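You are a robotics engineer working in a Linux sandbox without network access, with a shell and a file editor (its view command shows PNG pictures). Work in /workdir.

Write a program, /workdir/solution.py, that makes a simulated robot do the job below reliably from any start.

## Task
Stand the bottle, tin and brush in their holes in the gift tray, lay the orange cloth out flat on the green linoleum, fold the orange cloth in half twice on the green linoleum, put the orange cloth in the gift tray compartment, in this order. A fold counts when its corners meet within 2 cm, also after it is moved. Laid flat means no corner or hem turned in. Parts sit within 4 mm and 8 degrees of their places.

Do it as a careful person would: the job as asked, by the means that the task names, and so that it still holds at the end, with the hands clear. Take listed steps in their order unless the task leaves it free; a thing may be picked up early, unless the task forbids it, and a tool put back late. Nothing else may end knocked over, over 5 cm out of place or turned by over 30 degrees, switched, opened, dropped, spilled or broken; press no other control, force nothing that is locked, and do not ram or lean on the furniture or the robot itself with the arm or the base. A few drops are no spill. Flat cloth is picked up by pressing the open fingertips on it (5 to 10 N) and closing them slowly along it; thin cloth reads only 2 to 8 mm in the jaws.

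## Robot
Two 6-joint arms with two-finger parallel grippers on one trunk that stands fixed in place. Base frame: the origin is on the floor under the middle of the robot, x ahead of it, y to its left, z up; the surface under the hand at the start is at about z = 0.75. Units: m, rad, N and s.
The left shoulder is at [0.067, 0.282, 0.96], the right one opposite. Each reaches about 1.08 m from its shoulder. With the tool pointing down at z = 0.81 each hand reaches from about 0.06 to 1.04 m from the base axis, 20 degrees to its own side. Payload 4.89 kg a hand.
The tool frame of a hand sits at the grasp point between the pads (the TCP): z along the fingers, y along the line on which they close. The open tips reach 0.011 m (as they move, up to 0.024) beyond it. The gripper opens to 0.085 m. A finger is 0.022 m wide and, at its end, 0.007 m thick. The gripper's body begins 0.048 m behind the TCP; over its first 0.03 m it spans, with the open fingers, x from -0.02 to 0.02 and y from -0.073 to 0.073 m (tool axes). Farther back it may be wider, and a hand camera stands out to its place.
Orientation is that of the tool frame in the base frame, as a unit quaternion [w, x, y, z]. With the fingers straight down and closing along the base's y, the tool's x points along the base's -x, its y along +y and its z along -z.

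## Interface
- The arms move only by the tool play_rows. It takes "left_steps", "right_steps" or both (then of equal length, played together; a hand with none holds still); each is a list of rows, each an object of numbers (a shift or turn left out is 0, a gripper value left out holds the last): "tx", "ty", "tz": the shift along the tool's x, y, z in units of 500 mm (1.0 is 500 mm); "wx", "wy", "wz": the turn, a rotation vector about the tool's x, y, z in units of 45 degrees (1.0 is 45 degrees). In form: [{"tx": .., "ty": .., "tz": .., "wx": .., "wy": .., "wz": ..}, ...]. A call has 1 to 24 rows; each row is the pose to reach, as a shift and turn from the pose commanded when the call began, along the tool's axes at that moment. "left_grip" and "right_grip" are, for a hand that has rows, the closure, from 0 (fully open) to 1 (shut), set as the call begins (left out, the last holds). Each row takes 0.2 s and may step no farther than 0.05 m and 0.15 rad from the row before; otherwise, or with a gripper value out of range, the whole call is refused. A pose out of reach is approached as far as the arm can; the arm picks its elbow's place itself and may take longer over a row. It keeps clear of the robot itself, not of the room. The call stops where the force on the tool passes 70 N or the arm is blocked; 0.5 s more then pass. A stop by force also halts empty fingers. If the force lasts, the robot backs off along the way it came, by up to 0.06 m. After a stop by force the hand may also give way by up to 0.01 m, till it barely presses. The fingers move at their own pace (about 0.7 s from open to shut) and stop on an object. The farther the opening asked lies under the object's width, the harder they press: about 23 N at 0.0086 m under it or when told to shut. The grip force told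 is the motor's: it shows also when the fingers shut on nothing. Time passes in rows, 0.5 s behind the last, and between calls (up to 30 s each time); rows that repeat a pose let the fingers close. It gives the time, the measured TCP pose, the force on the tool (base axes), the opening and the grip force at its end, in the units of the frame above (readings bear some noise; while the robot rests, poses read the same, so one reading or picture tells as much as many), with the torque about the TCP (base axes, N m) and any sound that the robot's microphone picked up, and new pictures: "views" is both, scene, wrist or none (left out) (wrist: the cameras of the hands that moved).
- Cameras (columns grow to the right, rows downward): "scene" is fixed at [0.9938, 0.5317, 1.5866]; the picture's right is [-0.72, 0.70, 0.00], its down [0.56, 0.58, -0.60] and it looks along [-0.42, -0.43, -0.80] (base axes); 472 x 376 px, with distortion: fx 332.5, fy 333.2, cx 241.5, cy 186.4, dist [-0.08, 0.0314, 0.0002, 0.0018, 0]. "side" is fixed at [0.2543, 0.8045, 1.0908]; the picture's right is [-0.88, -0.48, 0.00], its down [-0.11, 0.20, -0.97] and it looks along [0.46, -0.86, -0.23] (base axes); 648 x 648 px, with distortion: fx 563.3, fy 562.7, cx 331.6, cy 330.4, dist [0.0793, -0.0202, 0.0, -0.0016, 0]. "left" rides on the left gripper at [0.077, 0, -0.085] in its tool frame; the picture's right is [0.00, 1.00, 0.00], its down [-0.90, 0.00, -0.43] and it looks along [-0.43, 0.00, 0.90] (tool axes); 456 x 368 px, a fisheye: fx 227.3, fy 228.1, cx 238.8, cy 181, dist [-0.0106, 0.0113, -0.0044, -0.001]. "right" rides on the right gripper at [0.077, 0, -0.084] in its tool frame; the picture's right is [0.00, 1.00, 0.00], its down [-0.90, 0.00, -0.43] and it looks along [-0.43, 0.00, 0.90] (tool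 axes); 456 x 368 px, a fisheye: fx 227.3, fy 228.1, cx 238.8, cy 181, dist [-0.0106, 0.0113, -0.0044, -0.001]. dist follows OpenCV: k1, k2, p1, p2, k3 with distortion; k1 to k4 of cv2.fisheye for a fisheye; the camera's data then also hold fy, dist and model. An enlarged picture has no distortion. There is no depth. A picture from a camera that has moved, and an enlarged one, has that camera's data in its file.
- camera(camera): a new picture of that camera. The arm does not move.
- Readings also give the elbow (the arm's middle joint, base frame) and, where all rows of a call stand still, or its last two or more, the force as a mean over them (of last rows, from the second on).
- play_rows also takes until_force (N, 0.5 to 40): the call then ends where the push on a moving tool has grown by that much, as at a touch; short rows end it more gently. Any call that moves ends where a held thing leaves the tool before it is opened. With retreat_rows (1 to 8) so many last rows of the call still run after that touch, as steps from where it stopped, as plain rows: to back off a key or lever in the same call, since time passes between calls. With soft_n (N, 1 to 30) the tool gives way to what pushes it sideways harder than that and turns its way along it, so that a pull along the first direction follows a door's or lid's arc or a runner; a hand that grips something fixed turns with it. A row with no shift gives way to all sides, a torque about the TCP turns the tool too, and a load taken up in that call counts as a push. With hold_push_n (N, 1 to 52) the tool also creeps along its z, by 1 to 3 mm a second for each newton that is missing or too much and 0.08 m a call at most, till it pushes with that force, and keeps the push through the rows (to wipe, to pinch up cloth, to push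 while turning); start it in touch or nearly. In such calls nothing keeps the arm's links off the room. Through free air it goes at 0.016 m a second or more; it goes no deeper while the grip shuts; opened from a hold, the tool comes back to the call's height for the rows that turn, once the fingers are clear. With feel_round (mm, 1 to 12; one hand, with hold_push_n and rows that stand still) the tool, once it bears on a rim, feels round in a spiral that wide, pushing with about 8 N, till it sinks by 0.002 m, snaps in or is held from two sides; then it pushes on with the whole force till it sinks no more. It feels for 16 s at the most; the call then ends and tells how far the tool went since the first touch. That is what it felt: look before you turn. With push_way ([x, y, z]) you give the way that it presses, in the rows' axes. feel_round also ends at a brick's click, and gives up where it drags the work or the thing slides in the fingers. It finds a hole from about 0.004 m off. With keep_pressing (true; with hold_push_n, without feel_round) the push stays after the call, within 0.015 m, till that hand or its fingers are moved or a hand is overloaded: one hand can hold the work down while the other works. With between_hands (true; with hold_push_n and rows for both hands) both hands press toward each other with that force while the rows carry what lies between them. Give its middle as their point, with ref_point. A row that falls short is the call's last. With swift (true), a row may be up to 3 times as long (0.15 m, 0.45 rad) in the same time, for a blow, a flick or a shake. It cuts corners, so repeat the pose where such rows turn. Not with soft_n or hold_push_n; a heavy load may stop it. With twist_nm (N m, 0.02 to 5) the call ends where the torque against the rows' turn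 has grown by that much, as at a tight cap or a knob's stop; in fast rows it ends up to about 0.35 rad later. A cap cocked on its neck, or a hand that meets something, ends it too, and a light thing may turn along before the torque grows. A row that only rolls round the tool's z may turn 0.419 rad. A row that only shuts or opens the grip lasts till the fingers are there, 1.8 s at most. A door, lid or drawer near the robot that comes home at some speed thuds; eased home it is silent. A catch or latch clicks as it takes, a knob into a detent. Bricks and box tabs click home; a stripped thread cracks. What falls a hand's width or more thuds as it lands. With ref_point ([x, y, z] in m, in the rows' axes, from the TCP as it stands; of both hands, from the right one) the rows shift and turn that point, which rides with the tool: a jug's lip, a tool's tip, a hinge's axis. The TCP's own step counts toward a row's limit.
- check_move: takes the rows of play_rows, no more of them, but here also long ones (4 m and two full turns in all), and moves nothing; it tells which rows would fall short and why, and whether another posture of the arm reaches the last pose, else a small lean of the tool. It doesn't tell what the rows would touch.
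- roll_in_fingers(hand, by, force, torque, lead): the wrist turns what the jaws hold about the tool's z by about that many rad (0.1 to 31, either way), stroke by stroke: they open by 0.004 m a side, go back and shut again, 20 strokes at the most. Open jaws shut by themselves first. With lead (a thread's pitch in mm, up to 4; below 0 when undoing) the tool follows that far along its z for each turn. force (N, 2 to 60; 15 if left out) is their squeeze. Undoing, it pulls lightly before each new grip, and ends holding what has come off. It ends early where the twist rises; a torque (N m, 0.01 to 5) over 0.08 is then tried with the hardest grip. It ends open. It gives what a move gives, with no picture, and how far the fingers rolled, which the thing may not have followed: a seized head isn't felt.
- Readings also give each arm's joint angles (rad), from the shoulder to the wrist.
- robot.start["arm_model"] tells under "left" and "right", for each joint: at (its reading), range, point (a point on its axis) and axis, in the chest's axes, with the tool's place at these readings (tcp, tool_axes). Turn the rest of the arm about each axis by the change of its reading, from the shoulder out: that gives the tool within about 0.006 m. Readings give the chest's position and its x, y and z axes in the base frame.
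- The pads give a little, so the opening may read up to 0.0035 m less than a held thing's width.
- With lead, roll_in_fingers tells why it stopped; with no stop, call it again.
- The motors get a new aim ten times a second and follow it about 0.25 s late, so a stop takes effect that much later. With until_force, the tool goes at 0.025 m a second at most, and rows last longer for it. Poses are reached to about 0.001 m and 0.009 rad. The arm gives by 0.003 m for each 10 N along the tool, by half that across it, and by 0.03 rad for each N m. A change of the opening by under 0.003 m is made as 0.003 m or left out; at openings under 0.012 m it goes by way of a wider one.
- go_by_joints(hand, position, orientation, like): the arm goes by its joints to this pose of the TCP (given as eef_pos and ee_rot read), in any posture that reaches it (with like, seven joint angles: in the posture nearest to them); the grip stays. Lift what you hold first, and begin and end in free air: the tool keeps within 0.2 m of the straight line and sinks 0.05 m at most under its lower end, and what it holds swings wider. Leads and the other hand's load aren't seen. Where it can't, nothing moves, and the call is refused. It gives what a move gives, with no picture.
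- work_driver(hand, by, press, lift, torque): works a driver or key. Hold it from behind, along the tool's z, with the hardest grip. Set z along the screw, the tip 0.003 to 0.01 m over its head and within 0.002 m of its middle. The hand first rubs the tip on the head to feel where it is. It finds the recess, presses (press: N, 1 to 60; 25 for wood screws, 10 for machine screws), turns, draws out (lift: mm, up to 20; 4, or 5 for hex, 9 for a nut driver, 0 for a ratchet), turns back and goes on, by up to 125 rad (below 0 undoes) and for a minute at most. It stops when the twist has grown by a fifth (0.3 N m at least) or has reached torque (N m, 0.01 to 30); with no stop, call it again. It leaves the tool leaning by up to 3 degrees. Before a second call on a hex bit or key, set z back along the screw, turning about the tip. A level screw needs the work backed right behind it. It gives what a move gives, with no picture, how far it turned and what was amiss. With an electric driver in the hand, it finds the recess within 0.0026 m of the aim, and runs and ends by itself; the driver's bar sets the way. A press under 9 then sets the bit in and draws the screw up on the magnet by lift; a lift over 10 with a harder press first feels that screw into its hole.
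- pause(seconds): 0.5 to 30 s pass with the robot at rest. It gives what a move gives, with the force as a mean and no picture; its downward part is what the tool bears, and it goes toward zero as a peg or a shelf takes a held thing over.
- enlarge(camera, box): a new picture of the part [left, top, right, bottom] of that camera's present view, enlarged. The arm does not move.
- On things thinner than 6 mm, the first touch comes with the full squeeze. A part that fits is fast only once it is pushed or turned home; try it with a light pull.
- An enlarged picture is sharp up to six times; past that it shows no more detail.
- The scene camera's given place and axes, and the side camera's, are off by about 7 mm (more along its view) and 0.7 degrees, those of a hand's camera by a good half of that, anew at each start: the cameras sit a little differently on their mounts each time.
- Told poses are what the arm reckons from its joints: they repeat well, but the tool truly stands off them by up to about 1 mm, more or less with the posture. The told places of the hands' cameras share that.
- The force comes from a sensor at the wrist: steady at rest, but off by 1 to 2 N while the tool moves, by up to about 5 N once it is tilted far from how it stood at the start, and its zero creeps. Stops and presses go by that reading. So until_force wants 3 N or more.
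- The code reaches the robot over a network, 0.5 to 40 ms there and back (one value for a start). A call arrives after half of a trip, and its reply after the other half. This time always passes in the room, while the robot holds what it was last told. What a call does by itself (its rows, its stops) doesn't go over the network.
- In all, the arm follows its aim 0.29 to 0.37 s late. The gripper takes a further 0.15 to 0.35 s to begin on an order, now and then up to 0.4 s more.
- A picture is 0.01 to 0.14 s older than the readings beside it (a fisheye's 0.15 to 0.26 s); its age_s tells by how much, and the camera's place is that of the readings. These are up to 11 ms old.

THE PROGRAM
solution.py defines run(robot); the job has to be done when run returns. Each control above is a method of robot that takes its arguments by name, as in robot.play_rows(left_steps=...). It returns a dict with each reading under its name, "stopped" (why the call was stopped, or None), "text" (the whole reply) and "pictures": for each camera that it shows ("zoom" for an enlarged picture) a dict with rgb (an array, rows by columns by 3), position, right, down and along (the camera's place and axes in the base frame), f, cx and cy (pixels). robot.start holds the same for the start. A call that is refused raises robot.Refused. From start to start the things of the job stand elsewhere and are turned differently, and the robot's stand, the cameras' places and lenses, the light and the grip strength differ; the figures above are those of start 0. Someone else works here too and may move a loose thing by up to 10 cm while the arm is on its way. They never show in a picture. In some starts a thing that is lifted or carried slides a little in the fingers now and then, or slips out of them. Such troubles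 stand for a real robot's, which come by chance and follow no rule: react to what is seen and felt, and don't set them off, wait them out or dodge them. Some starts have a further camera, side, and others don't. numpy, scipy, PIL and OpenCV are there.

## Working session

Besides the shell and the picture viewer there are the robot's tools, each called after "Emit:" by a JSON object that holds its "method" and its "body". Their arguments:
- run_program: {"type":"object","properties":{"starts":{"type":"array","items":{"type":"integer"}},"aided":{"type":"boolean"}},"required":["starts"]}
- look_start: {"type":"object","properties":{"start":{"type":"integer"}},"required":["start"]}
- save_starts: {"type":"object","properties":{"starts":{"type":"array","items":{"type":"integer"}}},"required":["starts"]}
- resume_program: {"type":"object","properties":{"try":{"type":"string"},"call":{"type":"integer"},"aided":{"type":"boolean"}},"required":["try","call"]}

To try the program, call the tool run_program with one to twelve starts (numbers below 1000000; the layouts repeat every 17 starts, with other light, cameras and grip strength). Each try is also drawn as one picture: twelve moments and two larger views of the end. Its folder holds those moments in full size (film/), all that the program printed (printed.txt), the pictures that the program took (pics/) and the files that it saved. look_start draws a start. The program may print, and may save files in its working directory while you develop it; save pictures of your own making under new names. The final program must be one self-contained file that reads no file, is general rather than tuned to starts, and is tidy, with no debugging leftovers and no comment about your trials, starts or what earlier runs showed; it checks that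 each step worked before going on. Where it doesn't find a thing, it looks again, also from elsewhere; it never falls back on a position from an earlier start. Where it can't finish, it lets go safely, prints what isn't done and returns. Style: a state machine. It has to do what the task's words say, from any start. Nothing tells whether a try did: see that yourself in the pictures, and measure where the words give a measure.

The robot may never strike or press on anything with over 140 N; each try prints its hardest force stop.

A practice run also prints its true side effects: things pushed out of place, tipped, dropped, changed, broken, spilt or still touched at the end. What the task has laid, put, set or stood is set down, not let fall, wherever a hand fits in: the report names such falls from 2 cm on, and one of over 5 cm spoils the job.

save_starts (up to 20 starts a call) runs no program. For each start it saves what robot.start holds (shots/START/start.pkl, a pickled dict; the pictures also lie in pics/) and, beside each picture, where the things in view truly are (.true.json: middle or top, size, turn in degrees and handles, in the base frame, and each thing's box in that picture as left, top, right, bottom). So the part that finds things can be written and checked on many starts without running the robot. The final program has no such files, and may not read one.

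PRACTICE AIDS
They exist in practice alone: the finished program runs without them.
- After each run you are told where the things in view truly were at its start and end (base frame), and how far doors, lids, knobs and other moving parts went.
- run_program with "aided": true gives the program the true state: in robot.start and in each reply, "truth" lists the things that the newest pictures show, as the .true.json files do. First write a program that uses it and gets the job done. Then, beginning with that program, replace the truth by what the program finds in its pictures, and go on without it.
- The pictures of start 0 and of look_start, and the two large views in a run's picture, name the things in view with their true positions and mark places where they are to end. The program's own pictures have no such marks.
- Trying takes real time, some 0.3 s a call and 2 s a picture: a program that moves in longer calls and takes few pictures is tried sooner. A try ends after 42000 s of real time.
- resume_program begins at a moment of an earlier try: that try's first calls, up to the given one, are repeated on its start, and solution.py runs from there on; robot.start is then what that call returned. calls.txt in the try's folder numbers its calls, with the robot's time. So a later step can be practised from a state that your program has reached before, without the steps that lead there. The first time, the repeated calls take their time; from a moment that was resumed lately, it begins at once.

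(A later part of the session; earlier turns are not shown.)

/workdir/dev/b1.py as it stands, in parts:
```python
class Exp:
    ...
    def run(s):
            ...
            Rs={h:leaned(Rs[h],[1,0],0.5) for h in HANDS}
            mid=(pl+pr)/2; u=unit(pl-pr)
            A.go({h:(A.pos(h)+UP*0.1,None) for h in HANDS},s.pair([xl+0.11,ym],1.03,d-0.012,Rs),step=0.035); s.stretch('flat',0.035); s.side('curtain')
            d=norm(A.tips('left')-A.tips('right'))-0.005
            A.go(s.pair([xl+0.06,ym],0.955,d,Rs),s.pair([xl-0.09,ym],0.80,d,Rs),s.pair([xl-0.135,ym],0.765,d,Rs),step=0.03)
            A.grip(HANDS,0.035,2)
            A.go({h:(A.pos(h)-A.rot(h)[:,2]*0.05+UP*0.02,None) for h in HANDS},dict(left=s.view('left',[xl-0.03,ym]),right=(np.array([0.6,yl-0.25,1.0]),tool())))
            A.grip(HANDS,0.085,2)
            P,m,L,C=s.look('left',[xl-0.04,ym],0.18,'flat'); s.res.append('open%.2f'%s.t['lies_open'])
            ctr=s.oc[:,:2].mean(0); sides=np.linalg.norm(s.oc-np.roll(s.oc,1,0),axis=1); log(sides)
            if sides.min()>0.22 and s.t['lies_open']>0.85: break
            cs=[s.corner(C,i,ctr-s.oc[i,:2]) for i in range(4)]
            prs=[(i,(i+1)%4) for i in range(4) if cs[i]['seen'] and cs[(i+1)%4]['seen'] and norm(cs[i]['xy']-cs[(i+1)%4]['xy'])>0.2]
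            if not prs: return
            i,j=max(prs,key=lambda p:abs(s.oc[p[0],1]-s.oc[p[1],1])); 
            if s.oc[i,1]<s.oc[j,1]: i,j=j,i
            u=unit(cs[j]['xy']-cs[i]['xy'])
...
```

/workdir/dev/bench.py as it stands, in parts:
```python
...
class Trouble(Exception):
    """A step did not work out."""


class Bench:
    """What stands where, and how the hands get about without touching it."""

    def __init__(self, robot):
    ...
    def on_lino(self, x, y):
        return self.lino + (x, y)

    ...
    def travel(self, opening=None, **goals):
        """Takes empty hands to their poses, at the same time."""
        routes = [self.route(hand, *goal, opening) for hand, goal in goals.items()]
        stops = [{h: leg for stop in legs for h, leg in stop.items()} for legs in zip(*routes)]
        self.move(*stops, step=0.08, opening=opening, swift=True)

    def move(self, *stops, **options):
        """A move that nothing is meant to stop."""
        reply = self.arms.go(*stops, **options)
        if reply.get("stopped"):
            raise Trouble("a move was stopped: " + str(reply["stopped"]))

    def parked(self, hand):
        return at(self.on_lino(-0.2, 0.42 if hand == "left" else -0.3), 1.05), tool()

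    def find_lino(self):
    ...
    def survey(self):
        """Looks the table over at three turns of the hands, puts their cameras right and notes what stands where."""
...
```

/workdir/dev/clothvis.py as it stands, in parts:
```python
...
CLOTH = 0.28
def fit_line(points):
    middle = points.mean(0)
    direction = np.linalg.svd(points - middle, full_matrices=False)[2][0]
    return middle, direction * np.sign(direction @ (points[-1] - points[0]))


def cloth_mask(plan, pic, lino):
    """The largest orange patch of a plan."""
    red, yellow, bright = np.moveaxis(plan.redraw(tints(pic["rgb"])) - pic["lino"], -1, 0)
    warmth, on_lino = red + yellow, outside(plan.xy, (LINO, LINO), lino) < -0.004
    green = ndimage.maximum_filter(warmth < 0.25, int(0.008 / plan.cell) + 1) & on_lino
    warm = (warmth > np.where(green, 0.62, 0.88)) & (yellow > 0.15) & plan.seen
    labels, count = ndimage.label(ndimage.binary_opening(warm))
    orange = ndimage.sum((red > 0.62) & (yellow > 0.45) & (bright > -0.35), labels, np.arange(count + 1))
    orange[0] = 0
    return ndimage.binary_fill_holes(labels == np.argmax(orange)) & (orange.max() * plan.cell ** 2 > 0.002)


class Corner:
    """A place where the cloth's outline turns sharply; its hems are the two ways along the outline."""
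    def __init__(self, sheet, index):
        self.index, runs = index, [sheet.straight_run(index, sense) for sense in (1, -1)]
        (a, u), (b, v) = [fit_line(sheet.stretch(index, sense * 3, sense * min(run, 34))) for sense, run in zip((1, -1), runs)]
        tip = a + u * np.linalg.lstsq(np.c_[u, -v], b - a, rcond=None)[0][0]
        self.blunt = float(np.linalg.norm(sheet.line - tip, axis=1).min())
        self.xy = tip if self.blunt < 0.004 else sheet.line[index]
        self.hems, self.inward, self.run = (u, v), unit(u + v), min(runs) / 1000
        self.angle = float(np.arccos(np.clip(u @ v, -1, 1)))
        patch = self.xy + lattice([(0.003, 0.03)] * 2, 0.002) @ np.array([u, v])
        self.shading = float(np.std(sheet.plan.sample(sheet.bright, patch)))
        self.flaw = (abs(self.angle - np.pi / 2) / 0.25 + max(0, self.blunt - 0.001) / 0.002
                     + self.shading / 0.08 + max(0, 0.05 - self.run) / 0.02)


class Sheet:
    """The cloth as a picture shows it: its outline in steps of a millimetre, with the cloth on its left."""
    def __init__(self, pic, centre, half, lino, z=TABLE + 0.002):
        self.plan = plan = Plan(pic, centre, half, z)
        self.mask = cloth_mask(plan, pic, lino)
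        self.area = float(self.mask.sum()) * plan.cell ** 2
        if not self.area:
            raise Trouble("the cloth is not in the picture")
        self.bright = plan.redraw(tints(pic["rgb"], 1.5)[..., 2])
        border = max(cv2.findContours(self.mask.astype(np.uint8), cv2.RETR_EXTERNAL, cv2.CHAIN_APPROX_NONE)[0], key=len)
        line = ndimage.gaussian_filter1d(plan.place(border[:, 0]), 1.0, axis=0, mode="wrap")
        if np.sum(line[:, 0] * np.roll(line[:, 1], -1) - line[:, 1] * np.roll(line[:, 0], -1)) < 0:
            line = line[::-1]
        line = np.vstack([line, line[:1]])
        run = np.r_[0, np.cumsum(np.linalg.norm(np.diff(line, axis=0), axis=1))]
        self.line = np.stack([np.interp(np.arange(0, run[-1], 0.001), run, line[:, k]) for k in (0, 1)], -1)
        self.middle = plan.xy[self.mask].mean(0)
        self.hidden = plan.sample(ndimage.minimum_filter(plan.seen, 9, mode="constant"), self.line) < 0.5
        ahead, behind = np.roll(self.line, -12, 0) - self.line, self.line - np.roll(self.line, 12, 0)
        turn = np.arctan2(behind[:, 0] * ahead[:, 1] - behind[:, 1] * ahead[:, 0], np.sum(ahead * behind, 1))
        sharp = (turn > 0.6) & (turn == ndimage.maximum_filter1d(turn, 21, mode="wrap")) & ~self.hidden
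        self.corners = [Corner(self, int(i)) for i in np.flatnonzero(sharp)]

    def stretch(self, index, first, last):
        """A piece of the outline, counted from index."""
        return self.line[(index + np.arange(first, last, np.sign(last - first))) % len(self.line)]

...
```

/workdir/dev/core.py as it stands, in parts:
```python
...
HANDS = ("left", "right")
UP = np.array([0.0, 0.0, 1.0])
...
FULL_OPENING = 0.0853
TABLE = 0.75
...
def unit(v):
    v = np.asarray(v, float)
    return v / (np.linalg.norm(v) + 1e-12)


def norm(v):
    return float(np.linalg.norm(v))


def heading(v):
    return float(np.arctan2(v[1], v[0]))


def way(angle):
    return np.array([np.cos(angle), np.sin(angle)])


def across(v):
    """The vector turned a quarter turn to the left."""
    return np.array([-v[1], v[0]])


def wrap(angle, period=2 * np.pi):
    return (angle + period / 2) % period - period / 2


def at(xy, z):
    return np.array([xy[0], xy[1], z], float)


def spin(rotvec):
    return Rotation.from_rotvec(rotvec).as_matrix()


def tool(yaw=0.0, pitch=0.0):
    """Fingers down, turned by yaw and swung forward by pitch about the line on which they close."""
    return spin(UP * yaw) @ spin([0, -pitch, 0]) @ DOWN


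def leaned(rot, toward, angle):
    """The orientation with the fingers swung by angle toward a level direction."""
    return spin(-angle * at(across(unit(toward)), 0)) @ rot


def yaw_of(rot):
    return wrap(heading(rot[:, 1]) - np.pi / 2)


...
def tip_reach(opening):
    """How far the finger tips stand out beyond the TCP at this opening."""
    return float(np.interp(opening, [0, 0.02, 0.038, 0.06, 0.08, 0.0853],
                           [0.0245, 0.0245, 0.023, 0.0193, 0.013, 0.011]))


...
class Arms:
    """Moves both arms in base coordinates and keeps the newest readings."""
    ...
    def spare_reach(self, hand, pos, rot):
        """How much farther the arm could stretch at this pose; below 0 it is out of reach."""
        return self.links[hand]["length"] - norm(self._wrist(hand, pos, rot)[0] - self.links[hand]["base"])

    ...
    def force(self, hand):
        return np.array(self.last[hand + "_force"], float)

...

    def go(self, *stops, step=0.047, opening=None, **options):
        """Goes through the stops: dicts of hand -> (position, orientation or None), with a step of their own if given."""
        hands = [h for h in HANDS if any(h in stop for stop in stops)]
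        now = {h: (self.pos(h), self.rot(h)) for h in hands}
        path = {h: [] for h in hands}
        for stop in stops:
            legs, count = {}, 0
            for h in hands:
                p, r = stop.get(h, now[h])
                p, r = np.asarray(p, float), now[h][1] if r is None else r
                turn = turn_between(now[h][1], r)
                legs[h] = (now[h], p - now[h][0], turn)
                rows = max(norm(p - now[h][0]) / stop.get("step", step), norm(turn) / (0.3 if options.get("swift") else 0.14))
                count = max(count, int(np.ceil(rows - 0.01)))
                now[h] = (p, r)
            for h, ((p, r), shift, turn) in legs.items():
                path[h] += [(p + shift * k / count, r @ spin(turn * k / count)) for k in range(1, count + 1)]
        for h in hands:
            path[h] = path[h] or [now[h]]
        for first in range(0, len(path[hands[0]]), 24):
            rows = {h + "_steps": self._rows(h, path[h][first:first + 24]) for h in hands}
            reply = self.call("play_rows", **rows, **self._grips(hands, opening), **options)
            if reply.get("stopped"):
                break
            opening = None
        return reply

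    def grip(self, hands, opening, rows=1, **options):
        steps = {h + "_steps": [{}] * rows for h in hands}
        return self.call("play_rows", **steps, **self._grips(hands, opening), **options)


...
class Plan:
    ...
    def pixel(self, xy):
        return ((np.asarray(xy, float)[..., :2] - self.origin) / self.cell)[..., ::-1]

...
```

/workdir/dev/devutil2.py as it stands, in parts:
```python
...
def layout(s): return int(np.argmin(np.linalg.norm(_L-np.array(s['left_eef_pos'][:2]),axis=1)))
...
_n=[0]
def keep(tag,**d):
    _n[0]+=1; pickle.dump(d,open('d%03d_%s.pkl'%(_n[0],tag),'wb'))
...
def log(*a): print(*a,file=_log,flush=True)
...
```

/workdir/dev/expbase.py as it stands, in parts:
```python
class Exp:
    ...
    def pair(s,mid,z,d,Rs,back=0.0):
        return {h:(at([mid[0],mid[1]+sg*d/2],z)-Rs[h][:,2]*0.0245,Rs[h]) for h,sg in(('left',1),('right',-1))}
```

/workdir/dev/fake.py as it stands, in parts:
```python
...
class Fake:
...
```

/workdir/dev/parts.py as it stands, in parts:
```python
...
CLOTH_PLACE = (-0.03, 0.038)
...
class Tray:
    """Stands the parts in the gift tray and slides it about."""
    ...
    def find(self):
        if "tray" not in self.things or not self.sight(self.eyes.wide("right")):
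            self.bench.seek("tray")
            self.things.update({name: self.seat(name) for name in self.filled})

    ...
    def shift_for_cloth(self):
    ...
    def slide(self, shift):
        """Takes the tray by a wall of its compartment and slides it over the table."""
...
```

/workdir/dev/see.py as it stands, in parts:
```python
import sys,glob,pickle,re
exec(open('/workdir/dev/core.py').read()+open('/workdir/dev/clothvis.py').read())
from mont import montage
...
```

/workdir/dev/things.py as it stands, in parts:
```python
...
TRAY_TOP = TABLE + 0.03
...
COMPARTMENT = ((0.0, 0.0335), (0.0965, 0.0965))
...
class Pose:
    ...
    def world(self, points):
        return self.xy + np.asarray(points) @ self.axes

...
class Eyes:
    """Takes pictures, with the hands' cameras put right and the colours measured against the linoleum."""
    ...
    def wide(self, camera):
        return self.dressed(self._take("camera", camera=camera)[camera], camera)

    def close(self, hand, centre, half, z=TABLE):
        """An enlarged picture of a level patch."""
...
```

View /workdir/dev/m.png

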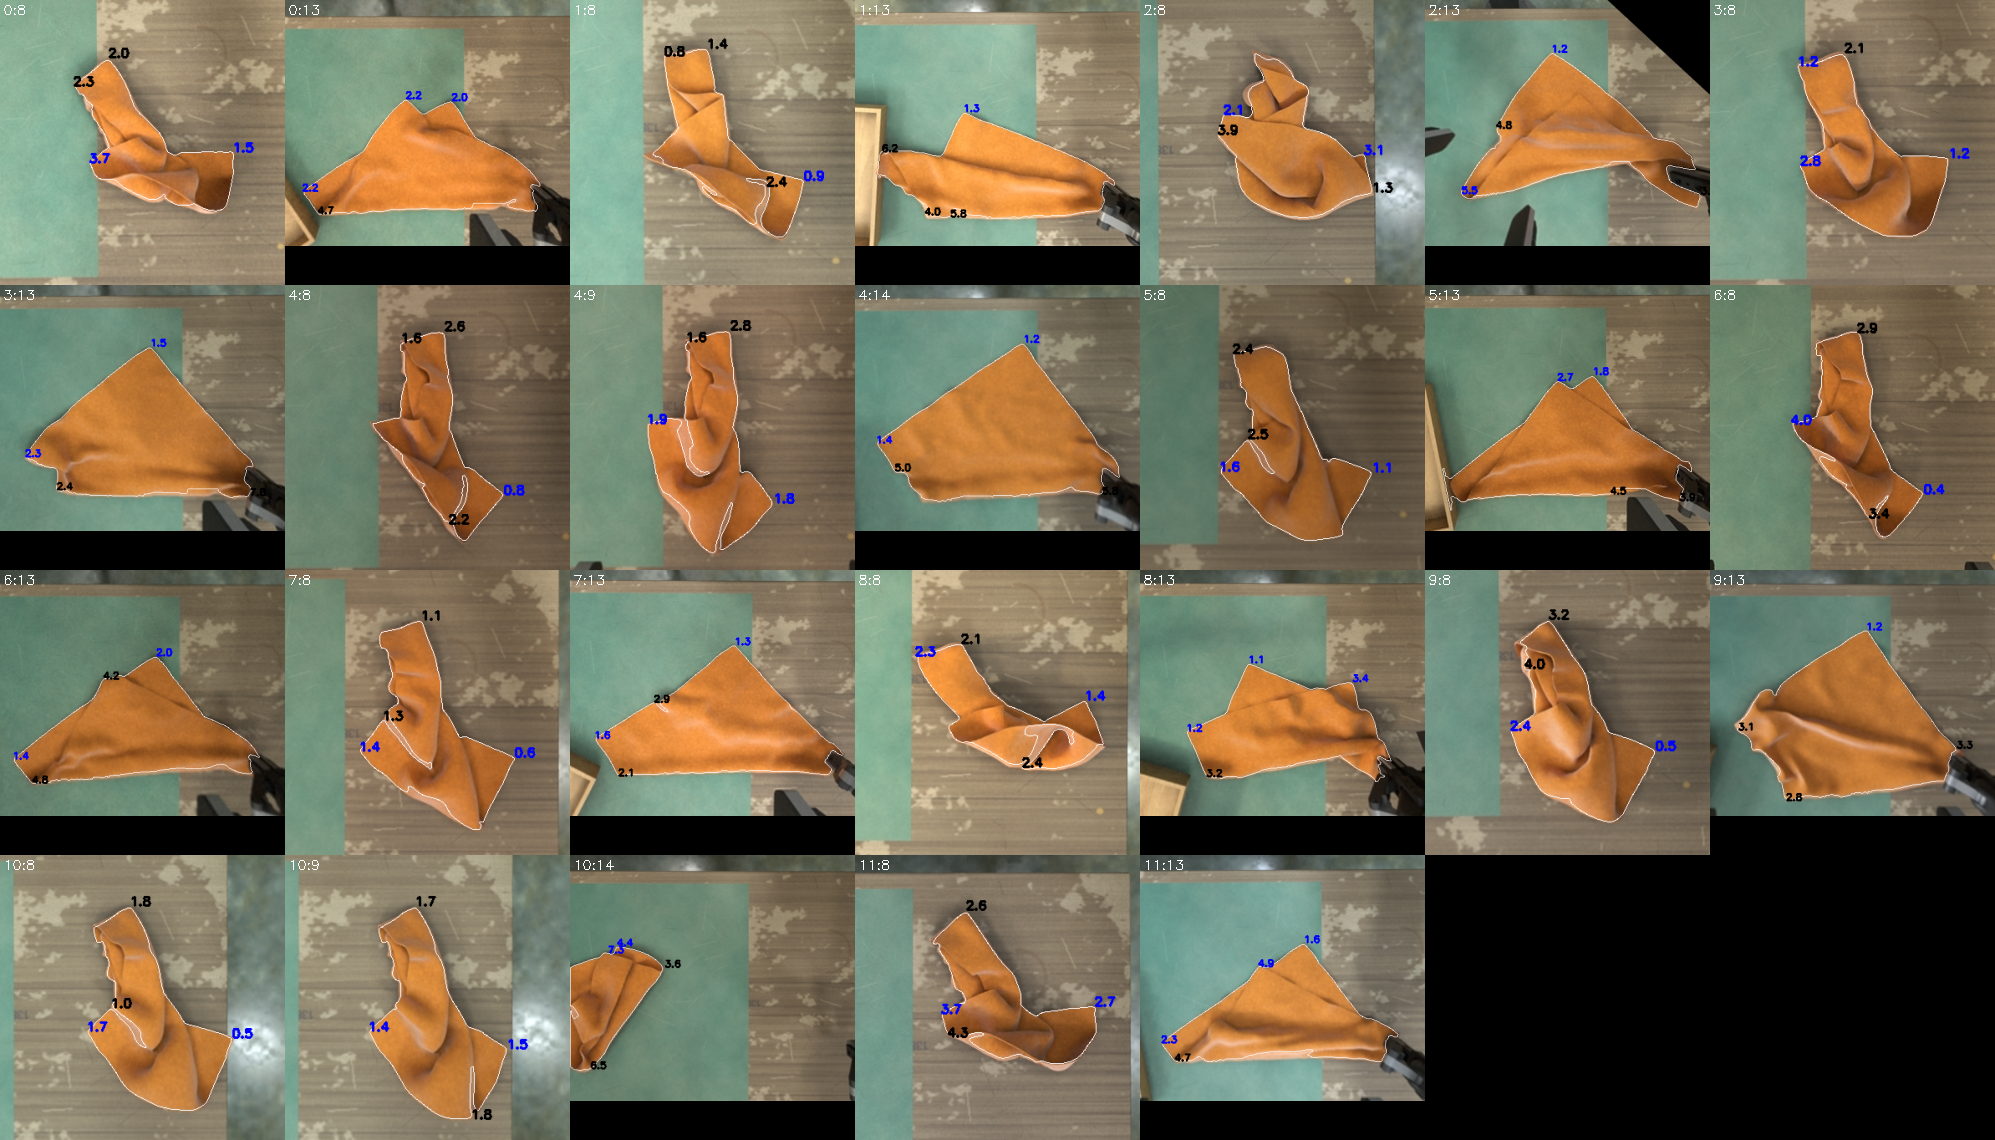

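```bash
cd /workdir; python3 - <<'E'
import re
p='dev/clothvis.py'; s=open(p).read()
s=s.replace("""    return ndimage.binary_fill_holes(labels == np.argmax(orange)) & (orange.max() * plan.cell ** 2 > 0.002)
""","""    disc = cv2.getStructuringElement(cv2.MORPH_ELLIPSE, (2 * int(0.006 / plan.cell) + 1,) * 2)
    mask = cv2.morphologyEx((labels == np.argmax(orange)).astype(np.uint8), cv2.MORPH_CLOSE, disc)
    return ndimage.binary_fill_holes(mask) & (orange.max() * plan.cell ** 2 > 0.002)
""")
s=s.replace("max(0, self.blunt - 0.001) / 0.002","max(0, self.blunt - 0.002) / 0.0015")
s+='''
    def square(self):
        """The four corners, against the clock from the far right one, if the cloth lies out flat; else None."""
        box = cv2.boxPoints(cv2.minAreaRect(self.line.astype(np.float32) * 1000)) / 1000
        if len(self.corners) < 4 or self.hidden.any():
            return None
        corners = [min(self.corners, key=lambda c: norm(c.xy - point)) for point in box]
        corners.sort(key=lambda c: wrap(heading(c.xy - self.middle) - np.pi / 2))
        xy = np.array([c.xy for c in corners])
        sides = np.roll(xy, -1, 0) - xy
        lengths = np.linalg.norm(sides, axis=1)
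        bulge = np.abs(np.min([(self.line - p) @ across(unit(side)) for p, side in zip(xy, sides)], 0)).max()
        self.report = (lengths, bulge, norm(xy[0] - xy[2]) - norm(xy[1] - xy[3]), [c.flaw for c in corners], self.area / CLOTH ** 2)
        flat = (lengths.min() > CLOTH - 0.012 and bulge < 0.007 and max(c.flaw for c in corners) < 2.2
                and abs(norm(xy[0] - xy[2]) - norm(xy[1] - xy[3])) < 0.02)
        return corners if flat else None

    def hem_pairs(self):
        """Pairs of clean corners, left one first, that are the two ends of one hem; the cleanest pair first."""
        pairs = []
        for left in self.corners:
            for right in self.corners:
                span = left.xy - right.xy
                facing = min(max(u @ unit(span) for u in right.hems), max(-u @ unit(span) for u in left.hems))
                if CLOTH - 0.05 < norm(span) < CLOTH + 0.015 and unit(span)[1] > 0.6 and facing > 0.9:
                    pairs.append((max(left.flaw, right.flaw) + (CLOTH - norm(span)) / 0.02, len(pairs), left, right))
        return [pair[2:] for pair in sorted(pairs) if pair[0] < 4.5]
'''
open(p,'w').write(s)
E
cat > dev/cloth.py <<'E'


# ---------------------------------------------------------------- handling the cloth

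AHEAD = np.array([1.0, 0.0])
TIPS = tip_reach(0)


class Cloth:
    """Lays the cloth out, folds it and puts it away."""
    nip, lean, drop, slack = 0.025, 0.7, 0.013, 0.0

    def __init__(self, bench):
        self.bench, self.arms, self.eyes = bench, bench.arms, bench.eyes
        self.seen_at = None
        self.holding = []

    @property
    def place(self):
        return self.bench.on_lino(*CLOTH_PLACE)

    # ---- looking

    def _vantage(self, hand, xy, half):
        pos, home = at(xy, TABLE + 1.55 * np.max(half)), unit(self.arms.links[hand]["base"][:2] - xy)
        while self.arms.spare_reach(hand, pos, tool()) < 0.012:
            pos[:2] += 0.01 * home
        return pos, tool()

    def view(self, hand, xy, half, z=TABLE + 0.002):
        """Looks down on a patch with one hand, with the other out of the way unless it holds the cloth."""
        goals = {h: self.bench.parked(h) for h in HANDS if h not in self.holding}
        self.bench.travel(FULL_OPENING, **dict(goals, **{hand: self._vantage(hand, xy, half)}))
        sheet = Sheet(self.eyes.close(hand, xy, half, z), xy, half, self.bench.lino, z)
        self.seen_at = sheet.middle
        return sheet

    def look(self):
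        """Finds the cloth, wherever it lies, and gives a view of the whole of it."""
        places = [self.bench.on_lino(x, y) for x, y in ((0, 0.28), (0, 0), (0.05, -0.25), (0.15, 0.2))]
        places = [self.seen_at] * (self.seen_at is not None) + places
        for xy in places:
            for half in (0.19, 0.19, 0.24):
                try:
                    sheet = self.view("left" if xy[1] > self.bench.lino[1] - 0.12 else "right", xy, half)
                except NotSeen:
                    break
                if not sheet.hidden.any() or half > 0.2:
                    return sheet
                xy = sheet.middle
        raise Trouble("the cloth is not to be seen")

    # ---- taking hold and letting go

    def _stance(self, hand, xy, inward, opening, liked):
        """The pose with both finger tips on the table round xy, closing along inward."""
        options = []
        for yaw in wrap(heading(inward) + np.array([-0.5, 0.5]) * np.pi):
            for pitch in (0, 0.1, -0.1, 0.2, -0.2, 0.35, -0.35):
                rot = tool(yaw, pitch)
                pos = at(xy, TABLE + 0.001 + 0.011 * abs(pitch)) - rot[:, 2] * tip_reach(opening)
                room = min(self.bench.room(hand, pos, rot, opening, self.bench.things),
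                           2 * self.arms.spare_reach(hand, pos + UP * 0.04, rot), 0.008)
                options.append((room - 0.01 * abs(pitch) - 0.0002 * abs(yaw - liked) - (abs(yaw) > 2.3), len(options), pos, rot))
        if max(options)[0] < -0.002:
            raise Trouble("there is no room to pinch the cloth")
        return max(options)[2:]

    def pinch(self, grasps, depth, liked=0.0, gap=0.009):
        """For each hand's (point on the cloth's edge, way inward): one finger holds the cloth down at this depth
        while the other sweeps the edge up against it."""
        arms, hands, opening = self.arms, list(grasps), depth + gap
        poses = {h: self._stance(h, edge + inward * (depth - opening / 2), inward, opening, liked)
                 for h, (edge, inward) in grasps.items()}
        raised = lambda by, **step: dict({h: (pos + UP * by, rot) for h, (pos, rot) in poses.items()}, **step)
        idle = {h: self.bench.parked(h) for h in HANDS if h not in hands + self.holding}
        self.bench.travel(opening, **raised(0.06), **idle)
        self.bench.move(raised(0.018), raised(0.003, step=0.008))
        arms.grip(hands, None, 2, hold_push_n=7)
        for left_open in np.linspace(opening, 0, int(opening / 0.018) + 2)[1:]:
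            stop = {h: (arms.pos(h) + at(grasps[h][1], 0) * (opening - left_open) / 2, None) for h in hands}
            arms.go(stop, rest=1, opening=left_open, hold_push_n=7)
            opening = left_open
        self.holding += hands
        self.bench.move({h: (arms.pos(h) + UP * 0.008, None) for h in hands})
        self.check_hold()

    def check_hold(self):
        if any(self.arms.opening(h) < 0.0006 for h in self.holding):
            raise Trouble("the cloth is not in the fingers")

    def carry(self, *stops, step=0.035, **options):
        """Takes the finger tips through the stops."""
        shifted = lambda tips, rot: (tips - rot[:, 2] * TIPS, rot)
        self.bench.move(*[{h: shifted(*leg) if h in HANDS else leg for h, leg in stop.items()} for stop in stops],
                        step=step, **options)
        self.check_hold()

    def release(self, hands, outward):
        """Opens the fingers a little and draws them out sideways, so that what they held falls that way."""
        arms = self.arms
        arms.grip(hands, 0.016)
        self.holding = [h for h in self.holding if h not in hands]
        out = {h: arms.pos(h) + at(outward, 0) * (self.nip + 0.012) + UP * 0.004 for h in hands}
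        self.bench.move(dict({h: (out[h], None) for h in hands}, step=0.013), {h: (out[h] + UP * 0.08, None) for h in hands})

    def let_go(self):
        """Lays down on the linoleum whatever of the cloth a hand still holds."""
        arms = self.arms
        held = [h for h in self.holding if arms.opening(h) > 0.0006]
        empty = [h for h in HANDS if h not in held]
        if empty:
            arms.go({h: (at(arms.pos(h), max(arms.pos(h)[2], TABLE + 0.12)), None) for h in empty}, opening=0.04)
        if held:
            tips = np.mean([arms.tips(h) for h in held], 0)
            shift = np.zeros(2) if tips[2] < TABLE + 0.04 else self.place + (-0.05, 0.08 * (len(held) == 1)) - tips[:2]
            self.bench.travel(**{h: self.bench.parked(h) for h in empty})
            arms.go({h: (arms.pos(h) + at(shift, 0.1 * bool(shift.any())), None) for h in held})
            arms.go({h: (arms.pos(h) + UP * (TABLE + 0.015 - arms.tips(h)[2]), None) for h in held}, step=0.03)
            arms.grip(held, 0.04)
            arms.go({h: (arms.pos(h) + UP * 0.1, None) for h in held})
            self.seen_at = tips[:2] + shift
        self.holding = []

    # ---- laying out

    def _abreast(self, x, z, span, rots, y=None):
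        y = self.place[1] if y is None else y
        return {h: (np.array([x, y + side * span / 2, z]), rots[h]) for h, side in zip(HANDS, (1, -1))}

    def _tauten(self, most):
        """Moves the hands apart until the cloth between them is taut; gives the span at which it just is."""
        apart = unit(self.arms.tips("left") - self.arms.tips("right"))
        self.arms.go(dict(left=(self.arms.pos("left") + apart * most, None)), step=0.003, until_force=3)
        self.check_hold()
        return norm(self.arms.tips("left") - self.arms.tips("right")) - 0.006

    def trail(self, corner):
        """Lifts the cloth by a corner with the left hand and draws it out to the left; gives a view of it."""
        self.pinch(dict(left=(corner.xy, corner.inward)), 0.028)
        x, y = self.bench.on_lino(-0.06, 0.01)
        tips, rot = self.arms.tips("left"), self.arms.rot("left")
        self.carry(dict(left=(at((2 * tips[:2] + (x, y)) / 3, TABLE + 0.2), rot)), dict(left=(np.array([x, y, TABLE + 0.41]), tool())),
                   step=0.045, rest=2)
        self.carry(dict(left=(np.array([x, y + 0.12, TABLE + 0.33]), tool())), dict(left=(np.array([x, y + 0.39, TABLE + 0.025]), tool())))
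        return self.view("right", np.array([x, y + 0.15]), (0.16, 0.21))

    def far_end(self, sheet):
        """The index of the outline's point farthest from the left hand, and how far that is."""
        distance = np.linalg.norm(sheet.line - self.arms.tips("left")[:2], axis=1)
        return int(np.argmax(distance)), float(distance.max())

    def neighbour(self, sheet):
        """A clean corner at the other end of a hem that comes from the left hand, or None."""
        tips, options = self.arms.tips("left")[:2], []
        for corner in sheet.corners:
            span = tips - corner.xy
            if CLOTH - 0.075 < norm(span) < CLOTH + 0.005 and max(u @ unit(span) for u in corner.hems) > 0.9:
                options.append((corner.flaw - 5 * min(corner.run, 0.1), len(options), corner))
        return min(options)[2] if options and min(options)[0] < 1.8 else None

    def spread(self, sheet):
        """Takes the hem near the far end with the right hand and lays the cloth down askew, which bares a corner."""
        arms, end = self.arms, self.far_end(sheet)[0]
        axis = unit(sheet.line[end] - arms.tips("left")[:2])
        index = max((end + 85, end - 85), key=lambda i: abs(across(axis) @ (sheet.line[i % len(sheet.line)] - sheet.line[end])))
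        edge, along = fit_line(sheet.stretch(index, -14, 15))
        self.pinch(dict(right=(edge, across(along))), 0.03)
        span = (arms.tips("left") - arms.tips("right"))[:2]
        rots = {h: spin(UP * wrap(np.pi / 2 - heading(span))) @ arms.rot(h) for h in HANDS}
        x, y = self.bench.on_lino(-0.16, 0.14)
        self.carry(self._abreast(x, TABLE + 0.27, norm(span) - 0.01, rots, y))
        span = self._tauten(0.05)
        self.carry(self._abreast(x + 0.08, TABLE + 0.16, span, rots, y), self._abreast(x + 0.21, TABLE + 0.02, span, rots, y), step=0.03)
        arms.grip(["right"], 0.04)
        self.holding.remove("right")
        self.bench.move(dict(right=(arms.pos("right") + UP * 0.07, None)))
        return self.view("right", np.array([x + 0.1, y - 0.02]), (0.18, 0.2))

    def hem_grasp(self, corner, other):
        """The grasp just beside a corner, square to the hem that leads toward the other place."""
        along, inward = sorted(corner.hems, key=lambda u: -u @ unit(other - corner.xy))
        inward = across(along) * np.sign(across(along) @ inward)
        return corner.xy + along * 0.013, inward

    def drape(self, span=None):
        """Hangs the cloth from both hands and lays it down toward the robot."""
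        arms = self.arms
        line = (arms.tips("left") - arms.tips("right"))[:2]
        yaws = {h: yaw_of(arms.rot(h)) + wrap(np.pi / 2 - heading(line)) for h in HANDS}
        yaws = {h: np.pi / 2 * np.sign(yaw) * (abs(yaw) > 0.6) for h, yaw in yaws.items()}
        rots = {h: leaned(tool(yaws[h]), AHEAD, max(self.lean, 0.7)) for h in HANDS}
        length = CLOTH - self.nip
        far, near = self.place[0] + CLOTH / 2 + 0.02, self.place[0] - CLOTH / 2 + self.nip
        top = TABLE + length + 0.025
        while min(arms.spare_reach(h, p - r[:, 2] * TIPS, r) for h, (p, r) in self._abreast(far, top, norm(line), rots).items()) < 0.004:
            far -= 0.005
        hang = self._abreast(far, top, span or norm(line) - 0.012, rots)
        self.carry({h: (arms.tips(h) + (hang[h][0] - arms.tips(h)) * (0.1, 0.1, 0.3), arms.rot(h)) for h in HANDS}, hang, rest=2)
        span = span or self._tauten(0.05)
        rots = {h: leaned(tool(yaws[h]), AHEAD, self.lean) for h in HANDS}
        arc = [self._abreast(far + (near - far) * np.sin(t), TABLE + self.drop + (length - self.drop) * np.cos(t) ** 1.2, span, rots)
               for t in np.linspace(0.05, np.pi / 2 - 1e-6, 11)]
        self.carry(*arc, step=0.045)
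        self.release(HANDS, -AHEAD)
        self.seen_at = self.place

    def lay_again(self, left, right):
        grasps = dict(left=self.hem_grasp(left, right.xy), right=self.hem_grasp(right, left.xy))
        self.pinch(grasps, self.nip, -np.pi / 2)
        self.drape(CLOTH - 0.028 if norm(left.xy - right.xy) > CLOTH - 0.008 else None)

    # ---- folding

    def _turn_over(self, ends, outward, level):
        """Takes the held edge over in an arch to the ends and lets it go there."""
        starts = {h: (self.arms.tips(h), self.arms.rot(h)) for h in ends}
        stops = []
        for t in np.linspace(0, 1, 13)[1:]:
            stop = {}
            for h, (tips, rot) in starts.items():
                run = ends[h] - tips[:2]
                z = tips[2] + (level + self.drop - tips[2]) * t + 0.36 * norm(run) * np.sin(np.pi * t)
                stop[h] = at(tips[:2] + run * (1 - np.cos(np.pi * t)) / 2, z), leaned(rot, -outward, self.lean * min(1, 1.3 * t))
            stops.append(stop)
        self.carry(*stops)
        self.release(list(ends), outward)

    def fold_first(self, corners):
        """Folds the far hem onto the near one."""
        far_left, near_left, near_right, far_right = corners[2], corners[3], corners[0], corners[1]
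        grasps = dict(left=self.hem_grasp(far_left, far_right.xy), right=self.hem_grasp(far_right, far_left.xy))
        self.pinch(grasps, self.nip, -np.pi / 2)
        along = unit(near_left.xy - near_right.xy)
        outward, span = across(along), norm(grasps["left"][0] - grasps["right"][0]) - 0.001
        middle = (near_left.xy + near_right.xy) / 2 - outward * (self.nip + self.slack)
        self._turn_over(dict(left=middle + along * span / 2, right=middle - along * span / 2), outward, TABLE + 0.002)

    def fold_second(self, right_end, left_end, aside, depth):
        """Folds the right end onto the left one; the ends are given by their open corners."""
        outward = unit(left_end - right_end)
        offset = -across(outward) * aside
        self.pinch(dict(left=(right_end + offset, outward)), depth)
        self._turn_over(dict(left=left_end + offset - outward * (depth + self.slack)), outward, TABLE + 0.004)
E
python3 - <<'E'
p='/workdir/dev/core.py'; s=open(p).read()
s=s.replace("def go(self, *stops, step=0.047, opening=None, **options):","def go(self, *stops, step=0.047, rest=0, opening=None, **options):")
s=s.replace("            path[h] = path[h] or [now[h]]\n","            path[h] += [now[h]] * max(rest, not path[h])\n")
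open(p,'w').write(s)
p='/workdir/dev/bench.py'; s=open(p).read()
s=s.replace('''    """A step did not work out."""
''','''    """A step did not work out."""


class NotSeen(Trouble):
    """A thing is not in the picture."""
''')
s=s.replace('''        """Takes empty hands to their poses, at the same time."""
        routes''','''        """Takes empty hands to their poses, at the same time."""
        if not goals:
            return
        routes''')
open(p,'w').write(s)
p='/workdir/dev/clothvis.py'; s=open(p).read()
s=s.replace('raise Trouble("the cloth is not in the picture")','raise NotSeen("the cloth is not in the picture")')
s=s.replace("corners.sort(key=lambda c: wrap(heading(c.xy - self.middle) - np.pi / 2))","corners.sort(key=lambda c: heading(c.xy - self.middle))")
s=s.replace("against the clock from the far right one","against the clock from the near right one")
open(p,'w').write(s)
E
sed -i '/^CLOTH = 0.28$/d' dev/parts.py; sed -i 's/^CLOTH_PLACE = .*/CLOTH_PLACE = (-0.033, 0.038)/' dev/parts.py; cat /tmp/f/d1.py
```

```text
import sys,time
from fake import Fake
exec(open('/workdir/solution.py').read())
time.sleep=lambda s:0
mount_error=lambda *a:(np.zeros(6),100)
_init=Arms.__init__
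def ini(s,r): _init(s,r); r.A=s
Arms.__init__=ini
Tray.check=lambda s,n:s.filled.append(n)
Tray.find=lambda s:0
Tray.sight=lambda s,p:True
Tray._measure=lambda s,n,y=0:s.bench.travel(FULL_OPENING, right=s.bench.overhead("right", s.things[n].xy, 1.0, y))
free_view=lambda p,*a:np.ones(p['rgb'].shape[:2],bool)
for k in map(int,sys.argv[1:]):
    t=time.time(); r=Fake(k); run(r); print(k,r.s['time'],time.time()-t)
```

```bash
cd /workdir; python3 - <<'E'
p='dev/cloth.py'; s=open(p).read()
s=s.replace("""        hang = self._abreast(far, top, span or norm(line) - 0.012, rots)
""","""        hang = self._abreast(far, top, span or norm(line) - 0.012, rots)
        far -= 0.01
""")
s=s.replace("self.place[0] + CLOTH / 2 + 0.02, self.place[0]","self.place[0] + CLOTH / 2 + 0.035, self.place[0]")
s=s.replace("""        arc = [self._abreast(far + (near - far) * np.sin(t), TABLE + self.drop + (length - self.drop) * np.cos(t) ** 1.2, span, rots)
               for t in np.linspace(0.05, np.pi / 2 - 1e-6, 11)]
        self.carry(*arc, step=0.045)
""","""        arc = [self._abreast(far + (near - far) * t - 0.025 * np.sin(np.pi * t), TABLE + length + (self.drop - length) * t, span, rots)
               for t in np.linspace(0, 1, 14)]
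        self.carry(*arc, step=0.045)
""")
s=s.replace("0.36 * norm(run) * np.sin(np.pi * t)","0.3 * norm(run) * np.sin(np.pi * t)").replace("at(tips[:2] + run * (1 - np.cos(np.pi * t)) / 2, z)","at(tips[:2] + run * t, z)")
s=s.replace("(self.nip + 0.012) + UP * 0.004","(self.depth + 0.012) + UP * 0.004")
s=s.replace("        self.holding += hands\n","        self.holding, self.depth = self.holding + hands, depth\n")
s=s.replace("        self.holding = []\n\n    @property","        self.holding, self.depth = [], 0.0\n        self.tried = []\n\n    @property")
s=s.replace("""    def lay_again(self, left, right):""","""    def open_out(self, sheet):
        \"\"\"Gets hold of two neighbouring corners of a crumpled cloth and lays it down by them.\"\"\"
        def doubt(corner):
            tried = sum(norm(corner.xy - xy) < 0.02 for xy in self.tried)
            return corner.flaw + 3 * tried + 3 * (np.abs(corner.xy - self.bench.on_lino(0.1, 0)) > (0.295, 0.455)).any()

        corner = min(sheet.corners, key=doubt, default=None) or Corner(sheet, 0)
        self.tried.append(corner.xy)
        for _ in range(3):
            sheet = self.trail(corner)
            end, length = self.far_end(sheet)
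            if length > 0.33:
                break
            corner = Corner(sheet, end)
            self.let_go()
        else:
            raise Trouble("no corner of the cloth is to be had")
        for _ in range(2):
            corner = self.neighbour(sheet)
            if corner:
                break
            sheet = self.spread(sheet)
        else:
            corner = self.neighbour(sheet)
        if not corner:
            raise Trouble("no second corner of the cloth shows")
        self.pinch(dict(right=(corner.xy, corner.inward)), 0.028)
        self.drape()

    def lay_again(self, left, right):""")
s=s.replace("""            self.bench.travel(**{h: self.bench.parked(h) for h in empty})
            arms.go({h: (arms.pos(h) + at(shift, 0.1 * bool(shift.any())), None) for h in held})
""","""            if shift.any():
                self.bench.travel(**{h: self.bench.parked(h) for h in empty})
                arms.go({h: (arms.pos(h) + at(shift, 0), None) for h in held})
""")
open(p,'w').write(s)
E
cat > dev/hooks.py <<'E'

class Spy:
    """dev only: logs calls, keeps pictures, knows the truth for comparison"""
    def __init__(s,robot,B):
        s.TR={t['name']:t for t in robot.start.get('truth',[])}; s.B=B; A=s.A=B.arms; s.out=[]; s.tag='x'
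        oc=A.call
        def call(name,**a):
            r=oc(name,**a)
            for t in r.get('truth') or []: s.TR[t['name']]=t
            if name=='play_rows':
                hs=[h for h in HANDS if h+'_steps' in a]
                log('  %.1f'%r['time'],len(a[hs[0]+'_steps']),{k:(round(v,2) if isinstance(v,float) else v) for k,v in a.items() if 'steps' not in k},*['%s %s F%s w%.1f'%(h[0],A.tips(h).round(4),A.force(h).round(1),A.opening(h)*1000) for h in hs],r.get('stopped') or '')
            return r
        A.call=call
        for f in('wide','close'):
            def w(*a,_f=getattr(B.eyes,f),_n=f):
                p=_f(*a); keep(s.tag+'_'+_n+a[0][0],pic=p,truth=list(s.TR.values()),args=a,lino=B.lino,state={h:(A.pos(h),A.rot(h),A.opening(h)) for h in HANDS}); return p
            setattr(B.eyes,f,w)
    def cloth(s):
        t=s.TR['orange cloth']; return np.array(t['own_corners']),t['lies_open']
    def gap(s,h,tag):
        r=s.A.call('enlarge',camera=h,box=[179,170,299,270]); keep(tag+'_gap'+h[0],pic=r['pictures']['zoom'])
    def side(s,tag):
        try: r=s.A.call('camera',camera='side'); keep(tag+'_side',pic=r['pictures']['side'],truth=r.get('truth'))
        except Exception as e: pass
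    def trace(s,obj,*names):
        for n in names:
            def w(*a,_f=getattr(obj,n),_n=n,**k):
                log('>',_n,'#%d'%_n_()); s.tag=_n if _n not in('view','pinch') else s.tag
                return _f(*a,**k)
            setattr(obj,n,w)
def _n_(): return _n[0]
E
cat > dev/c1.py <<'E'

def run(robot):
    import traceback
    B=Bench(robot); T=Tray(B); C=Cloth(B); A=B.arms; S=Spy(robot,B); out=S.out; k=layout(robot.start)
    C.nip=(0.022,0.026,0.030)[k%3]; C.lean=(0.75,0.4)[(k//3)%2]; C.drop=(0.013,0.009)[(k//3)%2]
    out.append('nip%d lean%.2f|'%(C.nip*1000,C.lean))
    S.trace(C,'look','trail','spread','drape','lay_again','let_go','fold_first','fold_second','pinch','view')
    op=C.pinch
    def pinch(g,*a,**kw):
        log('grasps',g,a)
        try: op(g,*a,**kw)
        finally:
            out.append('['+','.join('%.1f'%(A.opening(h)*1000) for h in g)+']')
            for h in g: S.gap(h,S.tag)
    C.pinch=pinch
    ov=C.view
    def view(*a,**kw):
        sh=ov(*a,**kw); oc,lo=S.cloth(); log('truth',oc.tolist(),lo,'area %.3f'%(sh.area/CLOTH**2))
        for c in sorted(sh.corners,key=lambda c:c.flaw)[:5]: log('   corner',c.xy,'flaw %.1f a%d b%.1f s%.2f r%d'%(c.flaw,np.degrees(c.angle),c.blunt*1000,c.shading,c.run*1000),'err %.1f'%(1000*np.linalg.norm(oc[:,:2]-c.xy,axis=1).min()))
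        if C.holding: log('length',C.far_end(sh)[1])
        return sh
    C.view=view
    def box(sh):
        b=cv2.boxPoints(cv2.minAreaRect(sh.line.astype(np.float32)*1000))/1000
        return b[np.argsort([heading(p-b.mean(0)) for p in b])]
    try:
        B.find_lino(); B.survey(); T.find()
        s=T.shift_for_cloth(); log('shift',s)
        if norm(s)>0: T.slide(s)
        sq=None
        for rnd in range(6):
            try:
                sh=C.look(); sq=sh.square(); log('report',getattr(sh,'report',None)); lo=S.cloth()[1]; out.append('open%.2f'%lo)
                if sq or rnd>=4 and lo>0.9: break
                pairs=sh.hem_pairs()
                if pairs: out.append('again'); C.lay_again(*pairs[0])
                else: out.append('out'); C.open_out(sh)
            except Trouble as e:
                log('TROUBLE',e); out.append('!'+str(e)[:40]); C.let_go()
        else: raise Trouble('never flat')
        out.append('FLAT' if sq else 'roughly')
        if not sq: sq=[min(sh.corners,key=lambda c:norm(c.xy-p)) for p in box(sh)]
        oc=S.cloth()[0]; idx=[int(np.argmin(np.linalg.norm(oc[:,:2]-c.xy,axis=1))) for c in sq]
        mm=lambda v:'(%s)'%','.join('%d'%round(x*1000) for x in v)
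        C.fold_first(sq)
        sh=C.view('left',C.place+(-0.06,0),0.17); oc=S.cloth()[0][idx]; out.append('F1'+mm(oc[1]-oc[0])+mm(oc[2]-oc[3]))
        b=box(sh); aside=(0.068,0.045,0.025,0.045)[k%4]; depth=(0.026,0.034)[(k//4)%2]; out.append('aside%d d%d'%(aside*1000,depth*1000))
        C.fold_second(b[0],b[3],aside,depth)
        sh=C.view('left',C.place+(-0.07,0.07),0.12); oc=S.cloth()[0][idx]; out.append('F2'+''.join(mm(oc[i]-oc[3]) for i in(2,1,0)))
        b=box(sh); ctr=b.mean(0); ex=unit(b[2]-b[3]); ey=unit(b[0]-b[3]); mode=('corner','edge35','mid')[(k+k//3)%3]; out.append(mode)
        if mode=='corner': g=(b[3],unit(ex+ey)); depth=0.045; L=0.198-depth
        else: g=(b[3]+ey*(0.035 if mode=='edge35' else 0.07),ex); depth=0.032; L=0.14-depth
        S.tag='stow'; C.pinch(dict(right=g),depth)
        tray=B.things['tray']; goal=tray.world(COMPARTMENT[0]); turn=wrap(tray.yaw-heading(ex),np.pi/2)
        R2=spin(UP*turn); inward=(R2@at(g[1],0))[:2]; spot=goal+(R2@at(g[0]+g[1]*depth-ctr,0))[:2]+inward*0.008
        rot=leaned(R2@A.rot('right'),inward,0.5); t0=A.tips('right'); H=TRAY_TOP+max(L,0.13)+0.01
        C.carry(dict(right=(at(t0[:2]+g[1]*L*0.7,TABLE+L),A.rot('right'))),dict(right=(at(t0[:2]+g[1]*L*0.7,H),A.rot('right'))),dict(right=(at(spot+inward*(L+0.005),H),rot)),step=0.03,rest=2)
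        S.side('carried')
        C.carry(*[dict(right=(at(spot+inward*((L+0.005)*(1-t)-0.012*np.sin(np.pi*t)),TABLE+0.005+L*(1-t)+0.016*t),rot)) for t in np.linspace(0,1,8)],step=0.025)
        C.depth=0.008; C.release(['right'],-inward)
        sh=C.view('right',goal,0.13,TABLE+0.008); oc=S.cloth()[0][idx]; out.append('END'+''.join(mm(oc[i]-oc[3]) for i in(2,1,0)))
    except Exception as e:
        log(traceback.format_exc()); out.append(repr(e)[:100])
    print(' '.join(out))
E
cat > dev/mk.sh <<'E'
#!/bin/bash
cd /workdir/dev; cat core.py calib.py things.py bench.py parts.py clothvis.py cloth.py devutil2.py hooks.py "$@" > ../solution.py; python3 -m pyflakes ../solution.py 2>/dev/null | head
E
chmod +x dev/mk.sh; dev/mk.sh c1.py
cat > /tmp/f/d2.py <<'E'
import sys,time
from fake import Fake
exec(open('/workdir/solution.py').read())
time.sleep=lambda s:0
mount_error=lambda *a:(np.zeros(6),100)
_init=Arms.__init__
def ini(s,r): _init(s,r); r.A=s
Arms.__init__=ini
Tray.find=lambda s:0
Tray.sight=lambda s,p:True
free_view=lambda p,*a:np.ones(p['rgb'].shape[:2],bool)
Eyes.close=lambda s,h,*a:s.wide(h)
cnt=[0]
def cloth_mask(plan,pic,lino):
    i=cnt[0]; cnt[0]+=1; P=lino+CLOTH_PLACE
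    sq=lambda a,b,c,d:[P+(a,c),P+(b,c),P+(b,d),P+(a,d)]
    polys=[[lino+p for p in((-.08,.2),(.05,.2),(.06,.35),(-.06,.36))],[lino+p for p in((-.06,.03),(0,.1),(-.06,.39),(-.12,.1))],
      [lino+p for p in((.05,-.03),(.05,.31),(-.13,.13))],sq(-.12,.14,-.14,.14),sq(-.14,.14,-.14,.14),sq(-.14,0,-.14,.14),sq(-.14,0,0,.14),[plan.xy.mean((0,1))+p for p in((-.07,-.07),(.07,-.07),(.07,.07),(-.07,.07))]]
    m=np.zeros(plan.seen.shape,np.uint8); cv2.fillPoly(m,[plan.pixel(np.array(polys[min(i,7)])).round().astype(np.int32)],1); plan.seen[:]=True
    pic['rgb']=pic['rgb']*0+100
    return m>0
for k in map(int,sys.argv[1:]):
    cnt[0]=0; t=time.time(); r=Fake(k); run(r); print(k,r.s['time'],time.time()-t)
E
cd /tmp/f; export PYTHONPATH=$PYTHONPATH:/workdir/dev:/workdir; python3 d2.py 0 2 14 2>&1 | tail -30; tail -12 log.txt | cut -c1-200
```

```text
reach left [ 0.68 -0.07  1.18]
reach left [ 0.68 -0.07  1.18]
reach left [ 0.68 -0.07  1.18]
reach left [ 0.68 -0.07  1.18]
reach left [ 0.68 -0.07  1.18]
reach left [ 0.68 -0.07  1.18]
reach left [ 0.68 -0.07  1.18]
reach left [ 0.68 -0.07  1.18]
reach left [ 0.68 -0.07  1.18]
reach left [ 0.68 -0.07  1.18]
reach left [ 0.68 -0.07  1.18]
reach left [ 0.68 -0.07  1.18]
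reach left [ 0.68 -0.07  1.18]
reach left [ 0.68 -0.07  1.18]
reach left [ 0.68 -0.07  1.18]
reach left [ 0.68 -0.07  1.18]
reach left [ 0.68 -0.07  1.18]
reach left [ 0.68 -0.07  1.18]
reach left [ 0.68 -0.07  1.18]
reach left [ 0.68 -0.07  1.18]
reach left [ 0.68 -0.07  1.18]
reach left [ 0.68 -0.07  1.18]
reach left [ 0.68 -0.07  1.18]
reach left [ 0.68 -0.07  1.18]
reach left [ 0.68 -0.07  1.18]
reach left [ 0.68 -0.07  1.18]
reach left [ 0.68 -0.07  1.18]
reach left [ 0.68 -0.07  1.18]
nip30 lean0.75| open0.20 out [3.0] [3.0] [3.0] !no second corner of the cloth shows open0.20 out [3.0] [3.0] [3.0] !no corner of the cloth is to be had open0.20 out [3.0] [3.0] [3.0] !no corner of the cloth is to be had open0.20 out [3.0] [3.0] [3.0] !no corner of the cloth is to be had open0.20 out [3.0] [3.0] [3.0] !no corner of the cloth is to be had open0.20 out [3.0] [3.0] [3.0] !no corner of the cloth is to be had Trouble('never flat')
14 372.899999999999 7.199810028076172
> let_go #187
  369.7 1 {'right_grip': 0.53} r [0.68 0.08 1.05] F[0. 0. 0.] w52.0 
  370.4 1 {} l [0.68 0.32 0.77] F[0. 0. 0.] w3.0 
  371.1 1 {'left_grip': 0.53} l [0.68 0.32 0.77] F[0. 0. 0.] w40.0 
  372.2 3 {} l [0.68 0.32 0.87] F[0. 0. 0.] w40.0 
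TROUBLE no corner of the cloth is to be had
> let_go #187
  372.9 1 {'left_grip': 0.53, 'right_grip': 0.53} l [0.68 0.32 0.87] F[0. 0. 0.] w40.0 r [0.68 0.08 1.05] F[0. 0. 0.] w40.0 
Traceback (most recent call last):
  File "<string>", line 1400, in run
Trouble: never flat
```

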